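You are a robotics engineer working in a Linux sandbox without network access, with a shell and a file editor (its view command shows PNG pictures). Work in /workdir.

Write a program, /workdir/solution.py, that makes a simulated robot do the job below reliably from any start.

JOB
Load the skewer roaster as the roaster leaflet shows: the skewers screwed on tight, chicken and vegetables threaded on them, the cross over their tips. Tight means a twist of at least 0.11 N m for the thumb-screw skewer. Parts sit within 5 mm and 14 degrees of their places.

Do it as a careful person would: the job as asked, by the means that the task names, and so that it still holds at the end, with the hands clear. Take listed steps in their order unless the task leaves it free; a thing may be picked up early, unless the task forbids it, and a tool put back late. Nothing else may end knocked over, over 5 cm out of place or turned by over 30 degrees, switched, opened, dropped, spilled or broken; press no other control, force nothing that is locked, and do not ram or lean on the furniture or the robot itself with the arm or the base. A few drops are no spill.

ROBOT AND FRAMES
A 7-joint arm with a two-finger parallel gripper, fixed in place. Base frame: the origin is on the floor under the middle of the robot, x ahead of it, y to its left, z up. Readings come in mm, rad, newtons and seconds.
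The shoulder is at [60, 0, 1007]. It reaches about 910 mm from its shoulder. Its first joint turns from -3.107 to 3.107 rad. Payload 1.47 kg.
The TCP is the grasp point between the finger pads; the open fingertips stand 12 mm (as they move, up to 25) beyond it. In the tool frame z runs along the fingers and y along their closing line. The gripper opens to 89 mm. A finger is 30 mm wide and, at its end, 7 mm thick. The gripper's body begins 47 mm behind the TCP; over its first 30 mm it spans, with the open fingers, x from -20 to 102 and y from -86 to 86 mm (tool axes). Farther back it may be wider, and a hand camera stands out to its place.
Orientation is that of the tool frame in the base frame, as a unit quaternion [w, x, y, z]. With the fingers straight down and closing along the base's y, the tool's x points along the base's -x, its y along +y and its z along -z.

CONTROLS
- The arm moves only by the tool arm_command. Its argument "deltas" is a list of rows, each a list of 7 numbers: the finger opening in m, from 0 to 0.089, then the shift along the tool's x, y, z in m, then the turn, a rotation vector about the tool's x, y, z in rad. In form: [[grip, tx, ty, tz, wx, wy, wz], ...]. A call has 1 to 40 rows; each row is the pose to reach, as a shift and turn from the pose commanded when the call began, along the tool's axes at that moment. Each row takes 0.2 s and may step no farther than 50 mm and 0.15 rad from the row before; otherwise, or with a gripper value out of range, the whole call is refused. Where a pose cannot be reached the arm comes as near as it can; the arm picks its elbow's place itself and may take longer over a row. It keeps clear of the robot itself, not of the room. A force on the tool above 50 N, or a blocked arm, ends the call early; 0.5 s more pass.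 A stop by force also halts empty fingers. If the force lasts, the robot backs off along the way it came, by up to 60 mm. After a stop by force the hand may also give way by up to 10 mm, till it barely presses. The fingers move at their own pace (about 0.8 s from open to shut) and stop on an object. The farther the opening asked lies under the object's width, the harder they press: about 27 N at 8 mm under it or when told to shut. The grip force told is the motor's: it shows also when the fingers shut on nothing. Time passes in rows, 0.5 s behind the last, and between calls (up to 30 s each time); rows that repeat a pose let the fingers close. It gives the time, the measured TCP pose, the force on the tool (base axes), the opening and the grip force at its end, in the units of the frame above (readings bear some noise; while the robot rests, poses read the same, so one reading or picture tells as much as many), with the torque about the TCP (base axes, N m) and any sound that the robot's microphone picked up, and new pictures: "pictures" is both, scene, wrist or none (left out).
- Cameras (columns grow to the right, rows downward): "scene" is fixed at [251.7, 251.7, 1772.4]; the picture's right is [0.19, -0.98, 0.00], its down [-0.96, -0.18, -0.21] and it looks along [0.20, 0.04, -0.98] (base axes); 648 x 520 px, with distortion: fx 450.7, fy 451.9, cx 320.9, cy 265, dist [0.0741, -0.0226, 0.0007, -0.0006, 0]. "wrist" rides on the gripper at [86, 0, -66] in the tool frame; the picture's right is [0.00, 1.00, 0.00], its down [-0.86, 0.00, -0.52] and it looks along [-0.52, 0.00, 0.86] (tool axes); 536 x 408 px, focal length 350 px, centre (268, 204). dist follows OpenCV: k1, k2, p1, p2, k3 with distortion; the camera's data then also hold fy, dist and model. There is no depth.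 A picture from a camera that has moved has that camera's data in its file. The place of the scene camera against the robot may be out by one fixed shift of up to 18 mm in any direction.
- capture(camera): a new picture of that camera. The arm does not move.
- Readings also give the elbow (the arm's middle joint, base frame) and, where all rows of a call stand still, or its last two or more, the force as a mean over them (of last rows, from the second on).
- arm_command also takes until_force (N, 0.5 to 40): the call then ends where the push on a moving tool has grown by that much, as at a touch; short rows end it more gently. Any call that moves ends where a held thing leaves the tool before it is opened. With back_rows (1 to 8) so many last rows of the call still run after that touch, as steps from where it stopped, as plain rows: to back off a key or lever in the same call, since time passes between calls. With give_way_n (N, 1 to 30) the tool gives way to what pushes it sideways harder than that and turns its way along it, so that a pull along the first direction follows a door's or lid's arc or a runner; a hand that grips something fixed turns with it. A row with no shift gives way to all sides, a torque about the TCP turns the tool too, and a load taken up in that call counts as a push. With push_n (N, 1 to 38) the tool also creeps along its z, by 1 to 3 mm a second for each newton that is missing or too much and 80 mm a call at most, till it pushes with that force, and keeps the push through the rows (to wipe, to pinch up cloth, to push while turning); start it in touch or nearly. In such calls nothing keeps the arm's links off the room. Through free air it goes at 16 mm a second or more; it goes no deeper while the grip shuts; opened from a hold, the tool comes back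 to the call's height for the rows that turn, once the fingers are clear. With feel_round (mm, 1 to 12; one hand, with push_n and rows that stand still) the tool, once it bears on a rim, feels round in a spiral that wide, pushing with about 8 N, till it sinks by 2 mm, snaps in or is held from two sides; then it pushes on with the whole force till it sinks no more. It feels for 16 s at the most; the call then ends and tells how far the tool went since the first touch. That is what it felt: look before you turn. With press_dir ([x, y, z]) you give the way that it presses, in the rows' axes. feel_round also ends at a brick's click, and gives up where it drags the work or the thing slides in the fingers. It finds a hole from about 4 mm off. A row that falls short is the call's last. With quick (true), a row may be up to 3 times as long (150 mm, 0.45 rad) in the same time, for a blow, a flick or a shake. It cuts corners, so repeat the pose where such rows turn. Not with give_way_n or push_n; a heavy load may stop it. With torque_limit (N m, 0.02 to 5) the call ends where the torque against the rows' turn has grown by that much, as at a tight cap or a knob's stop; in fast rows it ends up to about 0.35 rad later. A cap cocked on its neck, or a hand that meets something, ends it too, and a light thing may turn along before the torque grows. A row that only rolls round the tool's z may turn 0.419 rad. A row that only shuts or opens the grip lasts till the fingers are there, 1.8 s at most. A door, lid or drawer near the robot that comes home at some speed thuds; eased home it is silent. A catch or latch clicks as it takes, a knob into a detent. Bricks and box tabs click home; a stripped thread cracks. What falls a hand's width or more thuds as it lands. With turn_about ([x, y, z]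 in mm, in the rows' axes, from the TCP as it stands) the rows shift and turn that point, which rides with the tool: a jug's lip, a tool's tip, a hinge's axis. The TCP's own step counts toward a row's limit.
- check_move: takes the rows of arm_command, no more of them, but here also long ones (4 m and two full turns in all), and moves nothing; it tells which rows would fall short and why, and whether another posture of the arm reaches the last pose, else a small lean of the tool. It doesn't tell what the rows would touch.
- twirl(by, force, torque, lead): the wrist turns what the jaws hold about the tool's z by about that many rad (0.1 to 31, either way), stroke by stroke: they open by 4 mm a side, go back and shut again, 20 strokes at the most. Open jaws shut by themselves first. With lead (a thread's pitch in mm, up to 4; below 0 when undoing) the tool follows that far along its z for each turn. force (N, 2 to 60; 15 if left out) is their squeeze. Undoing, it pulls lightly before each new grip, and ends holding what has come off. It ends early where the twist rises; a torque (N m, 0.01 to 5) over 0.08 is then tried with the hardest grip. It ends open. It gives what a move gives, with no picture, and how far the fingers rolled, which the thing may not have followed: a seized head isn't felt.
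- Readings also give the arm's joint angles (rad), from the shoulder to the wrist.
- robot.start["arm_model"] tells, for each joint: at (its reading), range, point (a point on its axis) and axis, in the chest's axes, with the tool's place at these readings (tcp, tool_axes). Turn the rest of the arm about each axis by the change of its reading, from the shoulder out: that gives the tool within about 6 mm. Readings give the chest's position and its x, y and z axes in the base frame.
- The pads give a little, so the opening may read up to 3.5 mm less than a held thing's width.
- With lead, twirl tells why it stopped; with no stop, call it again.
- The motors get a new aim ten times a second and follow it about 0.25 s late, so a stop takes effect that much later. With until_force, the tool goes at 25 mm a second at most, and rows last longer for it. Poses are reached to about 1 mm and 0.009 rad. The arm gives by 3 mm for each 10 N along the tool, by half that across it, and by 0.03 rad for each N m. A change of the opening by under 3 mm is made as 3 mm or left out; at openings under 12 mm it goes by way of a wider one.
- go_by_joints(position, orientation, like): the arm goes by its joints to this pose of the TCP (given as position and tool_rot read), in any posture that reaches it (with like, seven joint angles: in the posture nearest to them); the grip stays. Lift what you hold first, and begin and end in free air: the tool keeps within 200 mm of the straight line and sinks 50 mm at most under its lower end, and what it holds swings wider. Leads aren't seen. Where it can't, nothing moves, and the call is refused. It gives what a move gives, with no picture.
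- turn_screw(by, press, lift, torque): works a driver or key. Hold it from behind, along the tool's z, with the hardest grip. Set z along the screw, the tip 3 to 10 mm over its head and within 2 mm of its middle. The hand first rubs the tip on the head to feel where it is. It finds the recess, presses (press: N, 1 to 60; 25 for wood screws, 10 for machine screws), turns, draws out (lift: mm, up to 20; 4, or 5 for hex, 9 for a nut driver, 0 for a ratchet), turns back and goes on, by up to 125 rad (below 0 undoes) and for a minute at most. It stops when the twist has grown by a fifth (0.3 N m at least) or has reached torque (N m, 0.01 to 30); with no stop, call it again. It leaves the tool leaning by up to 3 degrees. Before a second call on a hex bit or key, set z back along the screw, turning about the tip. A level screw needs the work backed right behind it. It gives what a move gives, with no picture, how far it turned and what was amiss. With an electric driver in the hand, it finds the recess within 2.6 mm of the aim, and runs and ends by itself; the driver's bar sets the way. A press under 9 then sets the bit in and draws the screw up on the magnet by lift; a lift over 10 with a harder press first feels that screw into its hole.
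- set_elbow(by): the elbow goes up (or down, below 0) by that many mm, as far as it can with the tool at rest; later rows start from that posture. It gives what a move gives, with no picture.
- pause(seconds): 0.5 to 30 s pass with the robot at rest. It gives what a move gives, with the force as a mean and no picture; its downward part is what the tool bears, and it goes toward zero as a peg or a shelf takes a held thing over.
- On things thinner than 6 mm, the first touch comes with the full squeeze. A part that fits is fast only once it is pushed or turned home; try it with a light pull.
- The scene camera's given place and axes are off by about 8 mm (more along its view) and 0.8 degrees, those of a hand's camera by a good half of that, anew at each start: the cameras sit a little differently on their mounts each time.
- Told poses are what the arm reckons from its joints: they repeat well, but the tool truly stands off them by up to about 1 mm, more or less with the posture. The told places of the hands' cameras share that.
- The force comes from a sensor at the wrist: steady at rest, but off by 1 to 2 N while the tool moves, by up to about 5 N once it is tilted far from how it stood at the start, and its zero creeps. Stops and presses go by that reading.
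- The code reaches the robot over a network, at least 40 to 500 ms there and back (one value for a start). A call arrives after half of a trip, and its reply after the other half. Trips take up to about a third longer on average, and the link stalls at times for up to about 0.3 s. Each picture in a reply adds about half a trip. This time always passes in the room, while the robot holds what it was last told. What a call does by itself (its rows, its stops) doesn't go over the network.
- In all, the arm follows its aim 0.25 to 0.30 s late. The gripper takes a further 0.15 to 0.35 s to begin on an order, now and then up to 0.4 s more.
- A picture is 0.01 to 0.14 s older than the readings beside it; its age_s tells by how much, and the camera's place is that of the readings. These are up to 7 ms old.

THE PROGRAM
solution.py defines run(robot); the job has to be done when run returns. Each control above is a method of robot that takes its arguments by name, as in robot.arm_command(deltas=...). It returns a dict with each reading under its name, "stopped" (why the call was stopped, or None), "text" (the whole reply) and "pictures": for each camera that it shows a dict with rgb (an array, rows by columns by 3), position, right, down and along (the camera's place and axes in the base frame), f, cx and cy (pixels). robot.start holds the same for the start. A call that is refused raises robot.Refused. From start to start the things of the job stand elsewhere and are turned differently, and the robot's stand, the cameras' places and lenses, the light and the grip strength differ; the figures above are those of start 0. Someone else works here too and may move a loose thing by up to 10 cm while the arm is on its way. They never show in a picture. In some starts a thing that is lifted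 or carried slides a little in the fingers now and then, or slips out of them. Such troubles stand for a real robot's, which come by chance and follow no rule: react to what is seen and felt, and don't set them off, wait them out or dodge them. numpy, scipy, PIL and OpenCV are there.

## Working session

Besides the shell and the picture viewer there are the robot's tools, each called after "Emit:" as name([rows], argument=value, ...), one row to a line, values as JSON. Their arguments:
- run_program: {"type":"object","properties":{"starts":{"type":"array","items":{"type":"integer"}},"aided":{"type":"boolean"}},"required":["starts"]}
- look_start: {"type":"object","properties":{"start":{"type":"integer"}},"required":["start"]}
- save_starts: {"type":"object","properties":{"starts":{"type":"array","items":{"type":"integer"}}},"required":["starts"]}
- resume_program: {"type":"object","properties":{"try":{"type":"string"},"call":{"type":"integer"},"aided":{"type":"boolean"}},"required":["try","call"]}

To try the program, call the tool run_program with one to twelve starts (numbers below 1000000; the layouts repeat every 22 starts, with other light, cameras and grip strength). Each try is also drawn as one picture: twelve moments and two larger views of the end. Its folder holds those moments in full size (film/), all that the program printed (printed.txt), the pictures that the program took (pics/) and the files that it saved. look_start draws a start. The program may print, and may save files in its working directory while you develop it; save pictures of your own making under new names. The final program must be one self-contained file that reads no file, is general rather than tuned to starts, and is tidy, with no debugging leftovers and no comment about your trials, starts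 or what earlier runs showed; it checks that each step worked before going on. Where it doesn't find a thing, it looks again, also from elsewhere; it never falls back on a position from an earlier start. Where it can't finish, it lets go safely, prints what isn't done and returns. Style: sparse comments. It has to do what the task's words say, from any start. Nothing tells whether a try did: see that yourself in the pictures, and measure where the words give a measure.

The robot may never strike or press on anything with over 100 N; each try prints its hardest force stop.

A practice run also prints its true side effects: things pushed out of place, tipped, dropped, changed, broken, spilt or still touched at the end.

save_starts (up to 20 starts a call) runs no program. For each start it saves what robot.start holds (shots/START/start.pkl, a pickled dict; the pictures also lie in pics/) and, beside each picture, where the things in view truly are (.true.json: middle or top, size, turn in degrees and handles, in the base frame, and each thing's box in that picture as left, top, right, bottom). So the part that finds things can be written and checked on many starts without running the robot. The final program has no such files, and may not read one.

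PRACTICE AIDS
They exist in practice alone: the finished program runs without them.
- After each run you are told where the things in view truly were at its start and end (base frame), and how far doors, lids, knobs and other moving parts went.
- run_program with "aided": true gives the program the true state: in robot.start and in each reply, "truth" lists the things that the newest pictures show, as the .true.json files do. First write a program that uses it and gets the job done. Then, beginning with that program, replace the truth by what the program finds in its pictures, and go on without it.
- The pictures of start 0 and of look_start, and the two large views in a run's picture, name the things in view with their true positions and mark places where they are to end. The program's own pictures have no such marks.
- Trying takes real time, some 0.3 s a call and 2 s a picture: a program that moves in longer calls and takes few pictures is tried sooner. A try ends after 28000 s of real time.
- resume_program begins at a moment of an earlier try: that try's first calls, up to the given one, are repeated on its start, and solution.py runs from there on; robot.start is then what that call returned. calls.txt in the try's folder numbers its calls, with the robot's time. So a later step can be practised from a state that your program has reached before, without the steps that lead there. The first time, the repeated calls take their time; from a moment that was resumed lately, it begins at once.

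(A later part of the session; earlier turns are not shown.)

```bash
cd /workdir && cat src/g_arm.py src/h_room.py harness.py
```

```text
# ---------------------------------------------------------------- the arm

class Trouble(Exception):
    """A step did not work."""


class Pose(namedtuple("Pose", "position yaw lean")):
    @property
    def axes(self):
        return attitude(self.yaw, self.lean)

    def shifted(self, shift):
        return self._replace(position=self.position + shift)

    def at_height(self, z):
        return self._replace(position=at(self.position, z))


def pose_with(local, point, yaw, lean=0.0):
    """The pose that brings a point of the tool to a point of the room."""
    return Pose(point - attitude(yaw, lean) @ local, yaw, lean)


def rolled(pose, start, end):
    """Poses that roll an upright tool from one angle past this pose to another."""
    angles = np.linspace(start, end, int(abs(end - start) / 0.4) + 2)[1:]
    return [pose._replace(yaw=pose.yaw + angle) for angle in angles]


def azimuth(point):
    return bearing(point - SHOULDER)


def twist(pose):
    """About how far the last joint is turned."""
    return wrap(pose.yaw - azimuth(pose.position))


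def reachable(pose):
    along = pose.axes[:, 2]
    wrist = pose.position - FLANGE * along - SHOULDER
    wrist -= WRIST_OFFSET * unit(wrist - along * (wrist @ along))
    return 170 < np.linalg.norm(wrist) < REACH and abs(twist(pose)) < TWIST_LIMIT


class Arm:
    def __init__(self, robot):
        self.robot = robot
        self.reading = robot.start
        self.mount = Mount(robot.start)
        self.opening = OPEN
        self.take_measured_pose()

    @property
    def position(self):
        return np.array(self.reading["position"], float)

    @property
    def width(self):
        return self.reading["gripper_width"]

    @property
    def squeeze(self):
        return self.reading["grip_force"]

    @property
    def pose(self):
        position, axes = self.aim
        return Pose(position, np.arctan2(axes[0, 1], -axes[1, 1]), np.arctan2(axes[2, 0], -axes[2, 2]))

    def take_measured_pose(self):
        self.aim = self.position, tool_axes(self.reading)

    def send(self, rows, **options):
        try:
            self.reading = self.robot.arm_command(deltas=[list(map(float, row)) for row in rows], **options)
        except self.robot.Refused as refusal:
            raise Trouble(f"a move was refused: {refusal}") from refusal
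        return self.reading["stopped"]

    def row(self, pose, opening):
        position, axes = self.aim
        return np.r_[opening / 1000, axes.T @ (pose.position - position) / 1000,
                     Rotation.from_matrix(axes.T @ pose.axes).as_rotvec()]

    def follow(self, poses, openings=None, **options):
        """Goes through the poses, one to a row; returns why it stopped early, or None."""
        steps = list(zip(poses, openings or [self.opening] * len(poses)))
        while steps:
            rows = []
            for pose, opening in steps[:40]:
                rows.append(self.row(pose, opening))
                if np.linalg.norm(rows[-1][4:]) > 2.7:
                    break
            last, steps = steps[len(rows) - 1][0], steps[len(rows):]
            stopped = self.send(rows, **({} if steps and "pictures" in options else options))
            if stopped:
                self.take_measured_pose()
                return stopped
            self.aim = last.position, last.axes
        return None

    def way_to(self, goal, step=40.0, turn_step=0.13):
        """Poses that swing round the shoulder and keep the last joint within its range."""
        def polar(pose):
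            return np.array([apart(pose.position, SHOULDER), azimuth(pose.position), pose.position[2],
                             twist(pose), pose.lean])

        start, end = polar(self.pose), polar(goal)
        wound = -self.reading["joint angles"][6]
        start[3] = wound + wrap(start[3] - wound)
        change = end - start
        length = np.linalg.norm([change[0], change[1] * max(start[0], end[0]), change[2]])
        count = int(max(length / step, np.hypot(change[1] + change[3], change[4]) / turn_step)) + 1
        return [Pose(at(SHOULDER + r * heading(around), z), around + wrist, lean)
                for r, around, z, wrist, lean in np.linspace(start, end, count + 1)[1:]]

    def go(self, poses, **options):
        """Follows the poses through free air and makes sure that it has arrived."""
        goal = poses[-1]
        for _ in range(3):
            stopped = self.follow(poses + [goal] * 2, **options)
            if stopped:
                raise Trouble("the arm was stopped: " + stopped)
            turned = Rotation.from_matrix(goal.axes.T @ tool_axes(self.reading)).magnitude()
            if np.abs(goal.position - self.position).max() < 0.85 and turned < 0.011:
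                return
            note('redo', self.position - goal.position, turned)  # dev
            self.take_measured_pose()
            poses = self.way_to(goal)
        if np.linalg.norm(goal.position - self.position) > 3:
            raise Trouble("a pose is out of reach")

    def move(self, goal, step=40.0, **options):
        self.go(self.way_to(goal, step), **options)

    def feel(self, goal, step, force):
        """Moves until the tool meets something; tells whether it did."""
        stopped = self.follow(self.way_to(goal, step) + [goal], until_force=force)
        if stopped and "force" not in stopped:
            raise Trouble("the arm was stopped: " + stopped)
        return bool(stopped)

    def straighten(self):
        """Brings the elbow back over the arm, high above the counter."""
        around, wrist = azimuth(self.position), np.clip(-self.reading["joint angles"][6], -2, 2)
        pose = Pose(at(SHOULDER + 380 * heading(around), SHOULDER[2] + 60), around + wrist, 0.0)
        x, y, z, w = Rotation.from_matrix(pose.axes).as_quat()
        self.move(pose)
        self.reading = self.robot.go_by_joints(position=pose.position.tolist(), orientation=[w, x, y, z],
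                                               like=[around, -0.3, 0, 2.0, 0, 1.4, -wrist])
        self.take_measured_pose()

    def rest(self, rows, **options):
        return self.send([[self.opening / 1000, 0, 0, 0, 0, 0, 0]] * rows, **options)

    def grip(self, opening):
        self.opening = opening
        self.rest(3)

    def view(self):
        """The picture that came with the last move, or a new one."""
        if "wrist" not in (self.reading.get("pictures") or {}):
            self.rest(1, pictures="wrist")
        return View(self.reading, self.mount)

    def force(self):
        return np.array(self.reading.get("mean force", self.reading["force"]))

    def view_pose(self, point, distance, yaw, lean=0.0):
        """A pose within reach, as near as can be to this yaw and lean, whose camera looks at the point."""
        local = self.mount.place + distance * self.mount.axes[:, 2]
        changes = [(a, b) for a in np.arange(-3, 3.1, 0.2) for b in np.arange(0, 1.11, 0.1)]
        for more_yaw, more_lean in sorted(changes, key=lambda change: abs(change[0]) + 1.5 * change[1]):
            pose = pose_with(local, point, yaw + more_yaw, lean + more_lean)
            if reachable(pose):
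                return pose
        raise Trouble("a place cannot be looked at")


def refine(thing, views):
    """Fits a thing to all its views; the last must still show it in place."""
    if thing.kind == "skewer":
        result = fit_skewer(views, thing.foot)
        last = fit(views[-1:], lambda view, x: rod_outline(view, x) + nut_outline(view, x), result.x, 0.1, (2,))
        better = thing._replace(foot=result.x)
    elif thing.kind == "cross":
        result = fit_cross(views, np.r_[thing.foot + PLATE_H * UP, thing.yaw])
        last = fit_cross(views[-1:], result.x)
        better = thing._replace(foot=result.x[:3] - PLATE_H * UP, yaw=result.x[3])
    else:
        rise = (FOOD_H[thing.kind] - HOLE_SUNK) * UP
        result = fit_hole(views, thing.foot + rise, (2, 2, 2))
        last = fit_hole(views[-1:], result.x, (1, 1, 0.01))
        better = thing._replace(foot=result.x - rise, yaw=hole_yaw(views, result.x))
    note('refine', better.foot - thing.foot, result.support, last.support, last.seen)  # dev
    if last.support < 0.5:
        raise Trouble(f"the {thing.kind} has moved")
    return better


# ---------------------------------------------------------------- clearance

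def slab(xs, ys, z):
    return [[x, y, z] for x in xs for y in ys]


def hand_points(opening):
    """Points on the underside of the hand, in the tool frame."""
    half, tip, points = opening / 2, fingertip(opening), []
    for back, thickness in ((0, 0), (0, 7), (14, 12), (28, 18), (40, 40)):
        points += slab((-15, -5, 5, 15), (-half - thickness, half + thickness), tip - back)
    points += slab(np.linspace(-20, 102, 9), np.linspace(-86, 86, 13), -47)
    points += slab(np.linspace(-48, 125, 10), np.linspace(-86, 86, 10), -85)
    points += slab(np.linspace(-55, 55, 7), np.linspace(-55, 55, 7), -150)
    return np.array(points)


def cylinders(kind):
    """Radius and height of the upright cylinders that hold a thing."""
    if kind in FOOD_H:
        return [(FOOD_R + 1.5, FOOD_H[kind])]
    return [(NUT_R, NUT_H), (ROD_R, SKEWER_H)] if kind == "skewer" else [(ARM_LENGTH + 1, PLATE_H), (16, CROSS_H)]


def posts(thing):
    return [(*thing.foot[:2], radius, thing.foot[2] + height) for radius, height in cylinders(thing.kind)]


def leaflet_posts(foot, back):
    return [(*(foot + side * heading(back + QUARTER) + share * LEAFLET_DEPTH * heading(back))[:2], 20,
             foot[2] + share * LEAFLET_TOP + 10)
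            for side in np.linspace(-LEAFLET_HALF, LEAFLET_HALF, 15) for share in np.linspace(0.1, 1, 7)]


def gaps(pose, points, obstacles):
    """How far each point of the tool is beside each obstacle, and how far above it."""
    world, obstacles = pose.position + points @ pose.axes.T, np.array(obstacles)
    beside = np.linalg.norm(world[:, None, :2] - obstacles[:, :2], axis=2) - obstacles[:, 2]
    return beside, world[:, 2:] - obstacles[:, 3]


def clearance(pose, points, obstacles):
    return np.maximum(*gaps(pose, points, obstacles)).min() if len(obstacles) else np.inf


def clear_height(pose, points, obstacles):
    """The least height at which the tool passes well over what lies under this pose."""
    beside, above = gaps(pose, points, obstacles)
    return pose.position[2] + 12 - above[beside < 22].min()




# ======== dev harness
import pickle, traceback, time as _time
np.set_printoptions(suppress=True, linewidth=200, precision=2)
_LOG = open('log.txt', 'w')
class Proxy:
    def __init__(self, robot):
        self.robot = robot; self.start = robot.start; self.Refused = robot.Refused; self.n = 0
        self.out = open('log.pkl', 'wb'); self.keep('start', {}, robot.start)
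    def keep(self, name, kw, r):
        d = {k: v for k, v in r.items() if k != 'pictures'}
        d['pictures'] = {c: {k: v for k, v in p.items() if k != 'rgb'} for c, p in (r.get('pictures') or {}).items()}
        d['n'] = self.n; d['call'] = name; d['kw'] = {k: (v[-1], len(v)) if k == 'deltas' else v for k, v in kw.items()}; d['tag'] = TAG[0]
        pickle.dump(d, self.out); self.out.flush(); self.last = r
        if r.get('truth'): self.truth = r['truth']
        if r.get('stopped'): note('STOP', r['stopped'][:70])
        for l in r.get('text', '').split('\n'):
            if 'sound' in l or 'heard' in l or 'thud' in l: note('SOUND', l)
    def __getattr__(self, name):
        def f(**kw):
            r = getattr(self.robot, name)(**kw); self.n += 1; self.keep(name, kw, r); return r
        return f
TAG = ['']; PX = [None]
def note(*a):
    print(PX[0].n if PX[0] else 0, *[round(float(x), 3) if isinstance(x, (float, np.floating)) else x for x in a], file=_LOG, flush=True)
_run = run
def run(robot):
    PX[0] = Proxy(robot); t = _time.process_time()
    try: _run(PX[0])
    except Exception: note(traceback.format_exc()); print(traceback.format_exc()[-600:])
    note('END calls', PX[0].n, 'sim', PX[0].last['time'], 'cpu', _time.process_time() - t)
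def truth_error(thing):
    T = [t for t in getattr(PX[0], 'truth', []) if thing.kind in t['name']]
    if not T: return ''
    t = min(T, key=lambda t: apart(t['centre'], thing.foot))
    return 'ERR %s %.0f' % (thing.foot - at(t['centre'], t['foot_top_z'][0]), np.degrees(wrap(thing.yaw - np.radians(t['yaw']), QUARTER)))
def truth_in_hand(view, kind, foot):
    T = [t for t in (PX[0].last.get('truth') or []) if kind in t['name']]
    if not T: return ''
    t = min(T, key=lambda t: np.linalg.norm(t['centre'] - foot))
    return 'TRUE %s tilt %s' % ((np.array(t['centre']) - t['size'][2] / 2 * UP - foot) @ view.tool, t.get('tilt'))
```

```bash
cd /workdir && sed -n 1,420p src/i_job.py
```

```text
# ---------------------------------------------------------------- the job

# A part in the hand: as it stood, the grasp, and its foot in the tool frame.
Held = namedtuple("Held", "thing grasp foot")
NUT_GRIP, NUT_LEAN, NUT_SWEEP = np.array([-5.0, 0.0, 15.0]), -0.36, 0.55
STROKE, TIGHT = 5.0, 0.17
APPROACH = {"skewer": 24.0, "cross": 40.0, "chicken": 47.0, "pepper": 47.0, "courgette": 47.0}
GRIP = {"skewer": 0.0, "cross": 0.0, "chicken": 34.5, "pepper": 35.0, "courgette": 33.5}


def grasp_pose(thing, yaw, lean):
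    """Puts the fingers' end edge on the part's axis, at a height that suits the part."""
    height = {"skewer": SKEWER_H - 38, "cross": 16, "chicken": 8}.get(thing.kind, 3.5)
    off_centre = -min(10.0, 25 * lean) if thing.kind in FOOD_H else 0.0
    tip = fingertip(36 if thing.kind in FOOD_H else 20)
    height += (15 + off_centre) * np.sin(lean)
    return pose_with(np.array([off_centre, 0, tip]), thing.foot + height * UP, yaw, lean)


class Job:
    def __init__(self, robot):
        self.robot, self.arm = robot, Arm(robot)
        self.dish = self.back = self.held = None
        self.stacks = [[] for _ in range(4)]
        self.things, self.leaflet = [], []
        self.capped = False

    # What stands where

    @property
    def counter(self):
        return COUNTER_GUESS if self.dish is None else self.dish[2]

    def stack_height(self, stud):
        return WASHER_Z + sum(FOOD_H.get(kind, NUT_H) for kind in self.stacks[stud])

    def stack_posts(self, stud):
        place, stack = studs(self.dish)[stud], self.stacks[stud]
        if not stack:
            return []
        return [(*place[:2], ROD_R, place[2] + TIP_Z),
                (*place[:2], FOOD_R + 1.5 if stack[1:] else NUT_R, place[2] + self.stack_height(stud))]

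    def obstacles(self, but=None):
        found = self.leaflet + [post for thing in self.things if thing is not but for post in posts(thing)]
        if self.dish is not None:
            found += [post for stud in range(4) for post in self.stack_posts(stud)]
            if self.capped:
                found.append((*self.dish[:2], ARM_LENGTH, self.counter + self.stack_height(0) + CROSS_H))
        return found

    def tool_points(self):
        points = [hand_points(self.arm.opening)]
        if self.held:
            radius = cylinders(self.held.thing.kind)[0][0]
            points += [self.held.foot + circle(0, share * radius, 16).points @ self.held.grasp.axes for share in (0.4, 1)]
        return np.concatenate(points)

    # Moving and looking

    def travel(self, goal, **options):
        """Rises, crosses as low as the things on the way allow, and comes down on the goal."""
        arm, points = self.arm, self.tool_points()
        obstacles = self.obstacles() + [(0, 0, 1e4, self.counter + 20)]
        way = [arm.pose] + arm.way_to(goal, 28)
        heights = np.array([max(pose.position[2], clear_height(pose, points, obstacles)) for pose in way])
        rows = np.arange(len(way))
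        heights = (heights - 25 * np.abs(rows[:, None] - rows)).max(1)

        def plumb(pose, start, end):
            return [pose.at_height(z) for z in np.linspace(start, end, int(np.ceil(abs(end - start) / 20)) + 1)[1:]]

        arm.go(plumb(way[0], way[0].position[2], heights[0])
               + [pose.at_height(z) for pose, z in zip(way[1:], heights[1:])]
               + plumb(way[-1], heights[-1], goal.position[2]), **options)

    def look_at(self, point, distance, yaw, lean=0.0):
        points, obstacles = self.tool_points(), self.obstacles()
        for farther in (0, 30, 60, 100, 150):
            pose = self.arm.view_pose(point, distance + farther, yaw, lean)
            if clearance(pose, points, obstacles) > 15:
                break
        else:
            raise Trouble("there is no room to look")
        self.travel(pose, pictures="wrist")
        return self.view()

    def view(self):
        """The latest view, with a held part masked out."""
        view = self.arm.view()
        if self.held:
            foot = view.world(self.held.foot)
            for radius, height in cylinders(self.held.thing.kind):
                view.hide(np.concatenate([circle(foot + z * UP, radius + 2, 12).points for z in (-3, height)]))
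        return view

    def look_around(self, point, distance, twists, lean=0.0):
        """Views of a point from several sides, beginning with the side that the camera is on."""
        twists = sorted(twists, reverse=bool(self.arm.reading["joint angles"][6] < 0))
        return [self.look_at(point, distance, azimuth(point) + each, lean) for each in twists]

    def unwind(self):
        if abs(self.arm.reading["joint angles"][2]) > 1.1 and not self.held:
            self.travel(self.arm.view_pose(self.dish[:3], 380, self.arm.pose.yaw))
            self.arm.straighten()

    # Finding things

    def dish_candidates(self):
        ahead = at(SHOULDER + [450, 0, 0], self.counter)
        scene = Picture(self.robot.start["pictures"]["scene"])
        for picture in (View(self.robot.start, self.arm.mount), scene):
            place, score = find_rim(picture, self.counter, ahead, 500)
            if score > 0.25:
                yield at(place, self.counter)
        for around in (0, 0.7, -0.7, 1.4, -1.4):
            spot = at(SHOULDER + 520 * heading(around), self.counter)
            place, score = find_rim(self.look_at(spot, 450, around + 1.5, 0.3), self.counter, spot, 350)
            if score > 0.25:
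                yield at(place, self.counter)

    def find_dish(self):
        self.arm.straighten()
        for centre in self.dish_candidates():
            side = -np.sign(self.arm.reading["joint angles"][6]) or 1
            views = [self.look_at(centre, distance, azimuth(centre) + side * wrist, lean)
                     for distance, wrist, lean in ((330, 1.8, 0), (300, 0.6, 0.45), (260, -0.6, 0), (260, -1.8, 0))]
            place, _ = find_rim(views[0], self.counter, centre, 130)
            dish = calibrate(views, self.arm.mount, at(place, self.counter))
            note('dish', dish, self.arm.mount.true_place - self.arm.mount.place)  # dev
            if dish.support > 0.8:
                self.dish = dish.x
                return
        raise Trouble("the dish was not found")

    def roaster_outline(self, view, dish):
        edges = rim_outline(view, dish)
        for stud, place in enumerate(studs(dish)):
            if self.stacks[stud]:
                edges += rod_outline(view, place, low=self.stack_height(stud) + 4, high=TIP_Z - 7, count=12)
            else:
                edges += washer_outline(view, place)
        return edges

    def track_dish(self, view):
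        """Refits the dish to a view from nearby; tells whether it is still about there."""
        dish = fit([view], self.roaster_outline, self.dish, (3, 3, 0.3, 0.03), (6, 3, 2))
        note('track', dish.x - self.dish, dish.support, dish.seen)  # dev
        if dish.support < 0.5 or dish.seen < 30:
            return False
        self.dish = np.r_[dish.x[:2], self.counter, dish.x[3]]
        return True

    def find_dish_again(self):
        self.travel(self.arm.pose.at_height(self.counter + 260))
        views = self.look_around(self.dish[:3], 400, (-0.7, 0.7), 0.2)
        place, _ = find_rim(views[-1], self.counter, self.dish, 150)
        slack = (10, 10, 0.3, 0.2)
        x = fit(views, rim_outline, np.r_[place[:2], self.dish[2:]], slack, (10, 4)).x
        fits = [fit(views, self.roaster_outline, x + [0, 0, 0, yaw], slack, (6, 3, 2)) for yaw in np.arange(-0.75, 0.8, 0.125)]
        dish = max(fits, key=lambda each: each.support)
        note('dish again', dish.x - self.dish, dish.support)  # dev
        if dish.support < 0.6:
            raise Trouble("the dish is lost")
        self.dish = np.r_[dish.x[:2], self.counter, dish.x[3]]

    def register(self, views, centre, half, kind=None):
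        """Adds the loose things that the views show to the known ones; returns them."""
        seen = locate_food(views, centre, half, self.counter)
        if kind in (None, "skewer") and not all(self.stacks):
            seen += locate_skewers(views, centre, half, self.counter)
        if kind in (None, "cross"):
            seen += locate_cross(views, centre, half, self.counter)
        mounted = [place for place, stack in zip(studs(self.dish), self.stacks) if stack]
        seen = [thing for thing in seen if all(apart(thing.foot, place) > 15 for place in mounted)]
        self.things = seen + [old for old in self.things if all(
            apart(old.foot, new.foot) > 20 and not old.kind == new.kind == "cross" for new in seen)]
        return seen

    def survey(self, spot):
        self.unwind()
        views = self.look_around(spot, 400, (-1.7, 0, 1.7), 0.25)
        seen = self.register(views, spot, 280)
        note('survey', spot, [t.kind[:2] for t in seen])  # dev
        return views

    def spots(self):
        around = azimuth(self.dish[:3]) if self.back is None else self.back
        spots = [self.dish[:3] + distance * heading(around + side * angle) for distance, angle in
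                 ((290, QUARTER), (380, 1.0), (450, 1.75), (60, np.pi)) for side in (1, -1)]
        return spots[:-1]

    def take_stock(self):
        centre = self.dish[:3]
        left, right = self.spots()[:2]
        behind = centre + 150 * heading(azimuth(centre))
        views = self.survey(left) + [self.look_at(behind, 470, azimuth(centre) + 2.4, 0.1)] + self.survey(right)
        foot, back, clearness = find_leaflet(views, behind, azimuth(centre))
        note('leaflet', foot, back, clearness)  # dev
        self.back = back if clearness > 0.4 else azimuth(centre)
        if clearness > 0.4:
            self.leaflet = leaflet_posts(foot, back)

    # Taking things

    def best_grasp(self, thing):
        """The cost and the pose of the freest and most upright grasp within reach."""
        points, obstacles = hand_points(APPROACH[thing.kind]), self.obstacles(but=thing)
        if thing.kind in ("chicken", "pepper"):
            yaws = thing.yaw + QUARTER * np.arange(4)
        else:
            yaws = azimuth(thing.foot) + np.arange(-2.4, 2.5, 0.2)
        options = [(np.inf, None)]
        for yaw in yaws:
            for lean in np.arange(0, 0.86, 0.05):
                pose = grasp_pose(thing, yaw, lean)
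                if reachable(pose) and reachable(pose.shifted(50 * UP)):
                    room = clearance(pose, points, obstacles)
                    if room > -3:
                        options.append((60 * lean + 2 * abs(twist(pose)) + 4 * max(10 - room, 0), pose))
                    break
        return min(options, key=lambda option: option[0])

    def choose(self, kind):
        """The handiest known thing of a kind; looks round the counter if there is none."""
        spots = iter(self.spots())
        while True:
            options = [(self.best_grasp(thing)[0] + apart(thing.foot, self.dish) / 15, thing)
                       for thing in self.things if thing.kind == kind]
            cost, thing = min(options, key=lambda option: option[0], default=(np.inf, None))
            if cost < np.inf:
                return thing
            spot = next(spots, None)
            if spot is None:
                raise Trouble(f"no {kind} was found within reach")
            self.survey(spot)

    def confirm(self, thing, views):
        """The thing as these views show it."""
        self.things = [other for other in self.things if other is not thing]
        seen = self.register(views, thing.foot, 130, thing.kind)
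        near = [other for other in seen if other.kind == thing.kind and apart(other.foot, thing.foot) < 12]
        if not near:
            raise Trouble(f"the {thing.kind} is not where it was")
        return near[0]

    def take(self, thing):
        arm, kind = self.arm, thing.kind
        self.unwind()
        arm.opening = OPEN
        middle = thing.foot + cylinders(kind)[-1][1] / 2 * UP
        views = self.look_around(middle, 200 if kind in FOOD_H else 260, (-0.7, 0.7))
        thing = self.confirm(thing, views)
        grasp = self.best_grasp(thing)[1]
        if grasp is None:
            raise Trouble(f"the {kind} cannot be grasped")
        arm.opening = APPROACH[kind]
        self.travel(grasp.shifted(45 * UP), pictures="wrist")
        self.things = [other for other in self.things if other is not thing]
        thing = refine(thing, views + [self.view()])
        self.things.append(thing)
        grasp = grasp_pose(thing, grasp.yaw, grasp.lean)
        note('take', thing.foot, 'twist', twist(grasp), 'lean', grasp.lean, 'room', clearance(grasp, hand_points(APPROACH[kind]), self.obstacles(but=thing)), truth_error(thing))  # dev
        if arm.feel(grasp, 5, 5):
            raise Trouble(f"the fingers met something over the {kind}")
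        arm.grip(GRIP[kind])
        if kind in FOOD_H and arm.squeeze < 2.5:
            arm.grip(GRIP[kind] - 3)
        note('grip', arm.width, arm.squeeze, arm.position - grasp.position)  # dev
        self.things.pop()
        self.held = Held(thing, grasp, (thing.foot - arm.position) @ tool_axes(arm.reading))
        self.check_grip()
        arm.move(grasp.shifted(8 * UP), 4, pictures="wrist")
        self.check_grip()
        self.in_hand(arm.view())

    def holding(self):
        kind, width = self.held.thing.kind, self.arm.width
        if kind in FOOD_H:
            return self.arm.squeeze > 1
        return abs(width - 2 * (ROD_R if kind == "skewer" else KNOB_R)) < (2.5 if kind == "skewer" else 4)

    def check_grip(self):
        if not self.holding():
            raise Trouble(f"the {self.held.thing.kind} is not in the fingers")

    def in_hand(self, view, sliding=False):
        """Measures where the held part is: across at a known height, or how far it has slid down."""
        thing, grasp, local = self.held
        foot, yaw = view.world(local), thing.yaw + self.arm.pose.yaw - grasp.yaw
        across = view.tool[:, 1]
        slack = (0.01, 0.01, 5) if sliding else (3, 3, 0.01)
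        if thing.kind == "skewer":
            result = fit([view], lambda view, x: rod_outline(view, x, high=66) + nut_outline(view, x),
                         foot, slack, (12, 4, 2))
            now = result.x
        elif thing.kind == "cross":
            result = fit([view], lambda view, x: plate_outline(x[:3], turn(x[4] * across) @ turn(x[3] * UP)),
                         np.r_[foot + PLATE_H * UP, yaw, 0], (3, 3, 3, 0.05, 0.05), (10, 4, 2))
            now = result.x[:3] - PLATE_H * UP
            thing = thing._replace(yaw=thing.yaw + result.x[3] - yaw)
        else:
            rise = (FOOD_H[thing.kind] - HOLE_SUNK) * UP
            result = fit_hole([view], foot + rise, slack)
            now = result.x - rise
        note('in hand', int(sliding), view.local(now) - local, result.x[3:], result.support, 'grip', self.arm.width, self.arm.squeeze, truth_in_hand(view, thing.kind, now))  # dev
        if result.support < 0.45:
            raise Trouble(f"the {thing.kind} has shifted in the fingers")
        self.held = Held(thing, grasp, view.local(now))

    def carrying(self, foot, yaw):
        """The pose that has the held part stand upright at foot, with the tool at this yaw."""
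        return pose_with(self.held.foot, foot, yaw, self.held.grasp.lean)

    def let_go(self):
        arm, kind = self.arm, self.held.thing.kind
        arm.grip(APPROACH[kind])
        self.held = None
        arm.move(arm.pose.shifted(50 * UP), 15)

    def set_down(self, foot, yaw):
        thing, grasp, _ = self.held
        self.travel(self.carrying(foot + 10 * UP, yaw))
        self.arm.feel(self.carrying(foot - 6 * UP, yaw), 1, 3)
        thing = Thing(thing.kind, at(self.arm.position + tool_axes(self.arm.reading) @ self.held.foot, foot[2]),
                      thing.yaw + yaw - grasp.yaw)
        self.let_go()
        self.things.append(thing)
        return thing

    def hover(self, pose_for):
        """Brings the held part over its place, and measures both from there."""
        for _ in range(3):
            self.travel(pose_for(), pictures="wrist")
            self.check_grip()
            if self.track_dish(self.view()):
                self.in_hand(self.arm.view(), sliding=True)
                return
            self.find_dish_again()
        raise Trouble("the dish does not stay in place")

    # Skewers

    def nut_pose(self, stud, yaw):
        return pose_with(NUT_GRIP, studs(self.dish)[stud] + (WASHER_Z + NUT_H - 4) * UP, yaw, NUT_LEAN)

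    def nut_yaw(self, stud, others):
        """The yaw to begin tightening at, and how much room the hand has through the turn."""
        outward, places = self.dish[3] + stud * QUARTER, studs(self.dish)
        obstacles = self.leaflet + [post for thing in self.things if thing.kind != "skewer" for post in posts(thing)]
        obstacles += [post for other in others for post in posts(Thing("skewer", places[other] + WASHER_Z * UP, 0))]
        options = [(-np.inf, outward)]
        for change in np.arange(-3.1, 3.2, 0.1):
            poses = [self.nut_pose(stud, outward + change + each) for each in (NUT_SWEEP / 2, 0, -NUT_SWEEP / 2)]
            if all(reachable(pose) and reachable(pose.shifted(115 * UP)) for pose in poses):
                room = min(clearance(pose, hand_points(40), obstacles) for pose in poses)
                options.append((min(room, 15) - 2 * abs(change), poses[0].yaw))
        return max(options)

    def skewer_order(self):
        """The order of the studs that leaves the hand most room at each nut; far from the skewers first."""
        rooms = {}

        def merit(order):
            for k, stud in enumerate(order):
                key = stud, frozenset(order[:k])
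                if key not in rooms:
                    rooms[key] = self.nut_yaw(*key)[0]
            worst = min(rooms[stud, frozenset(order[:k])] for k, stud in enumerate(order))
            return min(worst, 8) + sum(k * places[stud] @ right for k, stud in enumerate(order)) / 200

        places, right = studs(self.dish) - self.dish[:3], heading(self.back - QUARTER)
        return max(permutations(range(4)), key=merit)

    def screw_on(self, stud):
        arm = self.arm
        self.take(self.choose("skewer"))
        if self.held.grasp.lean > 0:
            self.take(self.set_down(self.dish[:3] + DISH_FLOOR * UP, self.held.grasp.yaw))
        first = azimuth(studs(self.dish)[stud]) + STROKE / 2

        def over_stud(height):
            return self.carrying(studs(self.dish)[stud] + (STUD_Z + height) * UP, first)

        for shift in ([0, 0, 0], [0, 0, 0], [1, 0, 0], [-1, 0, 0], [0, 1, 0], [0, -1, 0]):
            self.hover(lambda: over_stud(14))
            if self.catch_thread(lambda height: over_stud(height).shifted(attitude(first) @ shift)):
                break
        else:
            raise Trouble("the thread does not catch")
        self.held = None
        self.stacks[stud] = ["skewer"]
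        self.run_down(Pose(at(studs(self.dish)[stud], arm.position[2]), first - STROKE / 2, 0.0))

    def catch_thread(self, over_stud):
        """Sets the nut on the stud, turns it once, and pulls lightly to see whether it holds."""
        arm = self.arm
        arm.move(over_stud(3), 6)
        touched = arm.feel(over_stud(-5), 0.7, 2.5)
        note('stud', touched, arm.position - over_stud(0).position, self.held.foot)  # dev
        if not touched:
            return False
        start = over_stud(0).at_height(arm.position[2] - 0.5)
        arm.follow([start] + rolled(start, 0, -STROKE) + rolled(start, -STROKE, -STROKE) * 2)
        before = arm.force()
        arm.feel(arm.pose.shifted(3 * UP), 0.7, 5)
        risen = arm.position[2] - start.position[2]
        note('pull', risen, before, arm.force())  # dev
        return risen < 1.7

    def run_down(self, middle):
        """Spins the skewer down by its rod, which slips in the fingers once the nut is seated."""
        arm, half = self.arm, STROKE / 2
        arm.grip(14.0)
        arm.follow(rolled(middle, -half, 0))
        arm.move(middle)
        for _ in range(int((STUD_Z - WASHER_Z) / PITCH * 2 * np.pi / STROKE) + 1):
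            lower = middle.shifted(-UP)
            back, forth = rolled(middle, 0, half), rolled(lower, half, -half)
            parts = ((back, 14.0), (back[-1:], 0.0), (rolled(lower, half, half) + forth, 0.0),
```

```bash
cd /workdir && sed -n 421,900p src/i_job.py
```

```text
                     (forth[-1:], 14.0), (rolled(lower, -half, 0), 14.0))
            stopped = arm.follow([pose for poses, _ in parts for pose in poses],
                                 [opening for poses, opening in parts for _ in poses])
            if stopped:
                break
            middle = lower
        arm.grip(APPROACH["skewer"])
        arm.move(arm.pose.shifted(50 * UP), 15)

    def torque_on_nut(self, stud, readings):
        """The clockwise torque that the sensor shows about the stud, as a mean of some readings."""
        values = []
        for _ in range(readings):
            self.arm.rest(1)
            lever = (self.arm.position - studs(self.dish)[stud]) / 1000
            values.append(self.arm.reading["torque"][2] + np.cross(lever, self.arm.force())[2])
        return np.mean(values)

    def tighten(self, stud):
        arm = self.arm
        arm.opening = 40.0
        for _ in range(3):
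            room, yaw = self.nut_yaw(stud, [other for other in range(4) if other != stud and self.stacks[other]])
            if room < -6:
                raise Trouble("there is no room to grip the nut")
            self.travel(self.nut_pose(stud, yaw).shifted(115 * UP), pictures="wrist")
            if self.track_dish(self.view()):
                break
            self.find_dish_again()
        else:
            raise Trouble("the dish does not stay in place")
        arm.move(self.nut_pose(stud, yaw).shifted(115 * UP))
        tight = any(self.turn_nut(stud, yaw) for _ in range(8))
        arm.move(arm.pose.shifted(115 * UP), 20)
        if not tight:
            raise Trouble("the skewer is not tight")

    def turn_nut(self, stud, yaw):
        """One pull on the nut; tells whether it has come tight."""
        arm = self.arm
        if arm.feel(self.nut_pose(stud, yaw), 5, 5):
            raise Trouble("the fingers met something over the nut")
        zero = self.torque_on_nut(stud, 3)
        arm.grip(0.0)
        if abs(arm.width - 2 * NUT_R) > 3.5:
            raise Trouble("the nut is not in the fingers")
        turned, torque = 0.0, 0.0
        log = []  # dev
        while turned < NUT_SWEEP and torque < TIGHT:
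            turned += np.clip(TIGHT - torque, 0.04, 0.1)
            arm.follow([self.nut_pose(stud, yaw - turned)])
            torque = self.torque_on_nut(stud, 1) - zero
            if torque > TIGHT - 0.02:
                torque = (torque + 2 * (self.torque_on_nut(stud, 2) - zero)) / 3
            log.append(round(torque, 3))  # dev
        arm.grip(40.0)
        note('tighten', twist(arm.pose), turned, np.array(log), 'zero', zero, self.torque_on_nut(stud, 3))  # dev
        return torque >= TIGHT

    # Food

    def placing_yaw(self, foot, part_yaw):
        """The tool's yaw that sets the held part square with part_yaw, with most room."""
        thing, grasp, _ = self.held
        points = hand_points(APPROACH[thing.kind])
        obstacles = [post for post in self.obstacles() if apart(post, foot) > 5]
        options = []
        for yaw in grasp.yaw + part_yaw - thing.yaw + QUARTER * np.arange(4):
            pose = self.carrying(foot, yaw)
            if reachable(pose) and reachable(pose.at_height(self.counter + TIP_Z + 70)):
                options.append((min(clearance(pose, points, obstacles), 8) - 2 * abs(twist(pose)), yaw))
        if not options:
            raise Trouble(f"the {thing.kind}'s place is out of reach")
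        return max(options)[1]

    def slip_on(self, pose_at, lowest):
        """Lowers the held part over the tips; pose_at(height) has its foot that far over them."""
        arm, offset = self.arm, np.zeros(3)
        forward = heading(pose_at(0).yaw)
        for guess in (0, 1.5, -1.5, 3, -3, 4.5, -4.5):
            arm.move(pose_at(3).shifted(offset + guess * forward), 10)
            before = arm.force()
            if not arm.feel(pose_at(-9).shifted(offset + guess * forward), 1, 3):
                shift = offset + guess * forward
                touched = arm.feel(pose_at(lowest + 3).shifted(shift), 3, 4) or arm.feel(pose_at(lowest).shifted(shift), 1, 3)
                return touched, arm.position[2] - pose_at(0).position[2]
            note('blocked', guess, arm.position - pose_at(0).position, (arm.force() - before) @ attitude(pose_at(0).yaw))  # dev
            arm.move(arm.pose.at_height(pose_at(3).position[2]))
        raise Trouble(f"the {self.held.thing.kind} does not go over the tip")

    def thread(self, stud, kind):
        arm = self.arm
        self.take(self.choose(kind))
        seat = self.stack_height(stud) - TIP_Z
        yaw = self.placing_yaw(studs(self.dish)[stud] + (TIP_Z + max(seat, -60)) * UP, self.dish[3] + QUARTER / 2)

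        def over_tip(height):
            return self.carrying(studs(self.dish)[stud] + (TIP_Z + height) * UP, yaw)

        self.hover(lambda: over_tip(32))
        points, rods = hand_points(GRIP[kind]), [self.stack_posts(each)[0] for each in range(4)]
        body = points[points[:, 2] < -40]
        lowest = next(height for height in np.arange(seat - 4, 0) if clearance(over_tip(height), body, [
            (x, y, 10, top) for x, y, _, top in rods]) > 2.5)
        touched, height = self.slip_on(over_tip, lowest)
        note('threaded', kind, touched, 'over seat', height - seat, 'lowest', lowest - seat, 'twist', twist(arm.pose))  # dev
        self.let_go()
        self.stacks[stud].append(kind)
        top = studs(self.dish)[stud] + self.stack_height(stud) * UP
        view = self.look_at(top, 230, yaw)
        shows = food_kind(view.sample(view.rgb, top_face(top)))
        if shows != kind:
            self.stacks[stud].pop()
            raise Trouble(f"the {kind} does not show on its skewer")

    # The cross

    def cap(self):
        self.take(self.choose("cross"))
        seat = self.stack_height(0) - TIP_Z
        first = self.placing_yaw(self.dish[:3] + (TIP_Z + seat) * UP, self.dish[3])

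        def over_tips(height):
            thing, grasp, _ = self.held
            yaw = first + wrap(grasp.yaw + self.dish[3] - thing.yaw - first, QUARTER)
            return self.carrying(self.dish[:3] + (TIP_Z + height) * UP, yaw)

        self.hover(lambda: over_tips(14))
        touched, height = self.slip_on(over_tips, seat - 5)
        note('capped', touched, 'over seat', height - seat)  # dev
        self.let_go()
        self.capped = True
        self.arm.opening = OPEN
        views = self.look_around(self.dish[:3] + 100 * UP, 260, (-0.8, 0.8))
        goal = self.dish + [0, 0, self.stack_height(0) + PLATE_H, 0]
        cross = fit_cross(views, goal)
        note('cross', cross.x - goal, cross.support)  # dev
        if cross.support < 0.5 or np.abs(cross.x - goal)[:3].max() > 4:
            raise Trouble("the cross does not sit on the skewers")

    # The whole

    def recover(self):
        """Leaves the hand empty and over the things, with a held part put back."""
        if self.held and self.holding():
            self.set_down(self.held.thing.foot, self.held.grasp.yaw)
        self.held = None
        self.arm.grip(max(self.arm.opening, self.arm.width + 10) if self.arm.width < 50 else self.arm.opening)
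        self.arm.move(self.arm.pose.at_height(max(self.arm.position[2], self.counter + 165)), 20)

    def attempt(self, step, *arguments):
        for _ in range(6):
            try:
                TAG[0] = step.__name__; note('==', step.__name__, *arguments)  # dev
                return step(*arguments)
            except Trouble as trouble:
                note('TROUBLE', trouble)  # dev
                last = trouble
                self.recover()
        raise last

    def load_roaster(self):
        self.attempt(self.find_dish)
        self.attempt(self.take_stock)
        for stud in self.skewer_order():
            self.attempt(self.screw_on, stud)
            self.attempt(self.tighten, stud)
        front_right = int(round(wrap(self.back - 1.5 * QUARTER - self.dish[3]) / QUARTER))
        vegetables = ["pepper" if (stud - front_right) % 2 == 0 else "courgette" for stud in range(4)]
        for layer in (["chicken"] * 4, vegetables, ["chicken"] * 4):
            for stud, kind in enumerate(layer):
                self.attempt(self.thread, stud, kind)
        self.attempt(self.cap)


def run(robot):
    job = Job(robot)
    try:
        job.load_roaster()
        print("The roaster is loaded.")
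    except Trouble as trouble:
        print("Not finished:", trouble)
```

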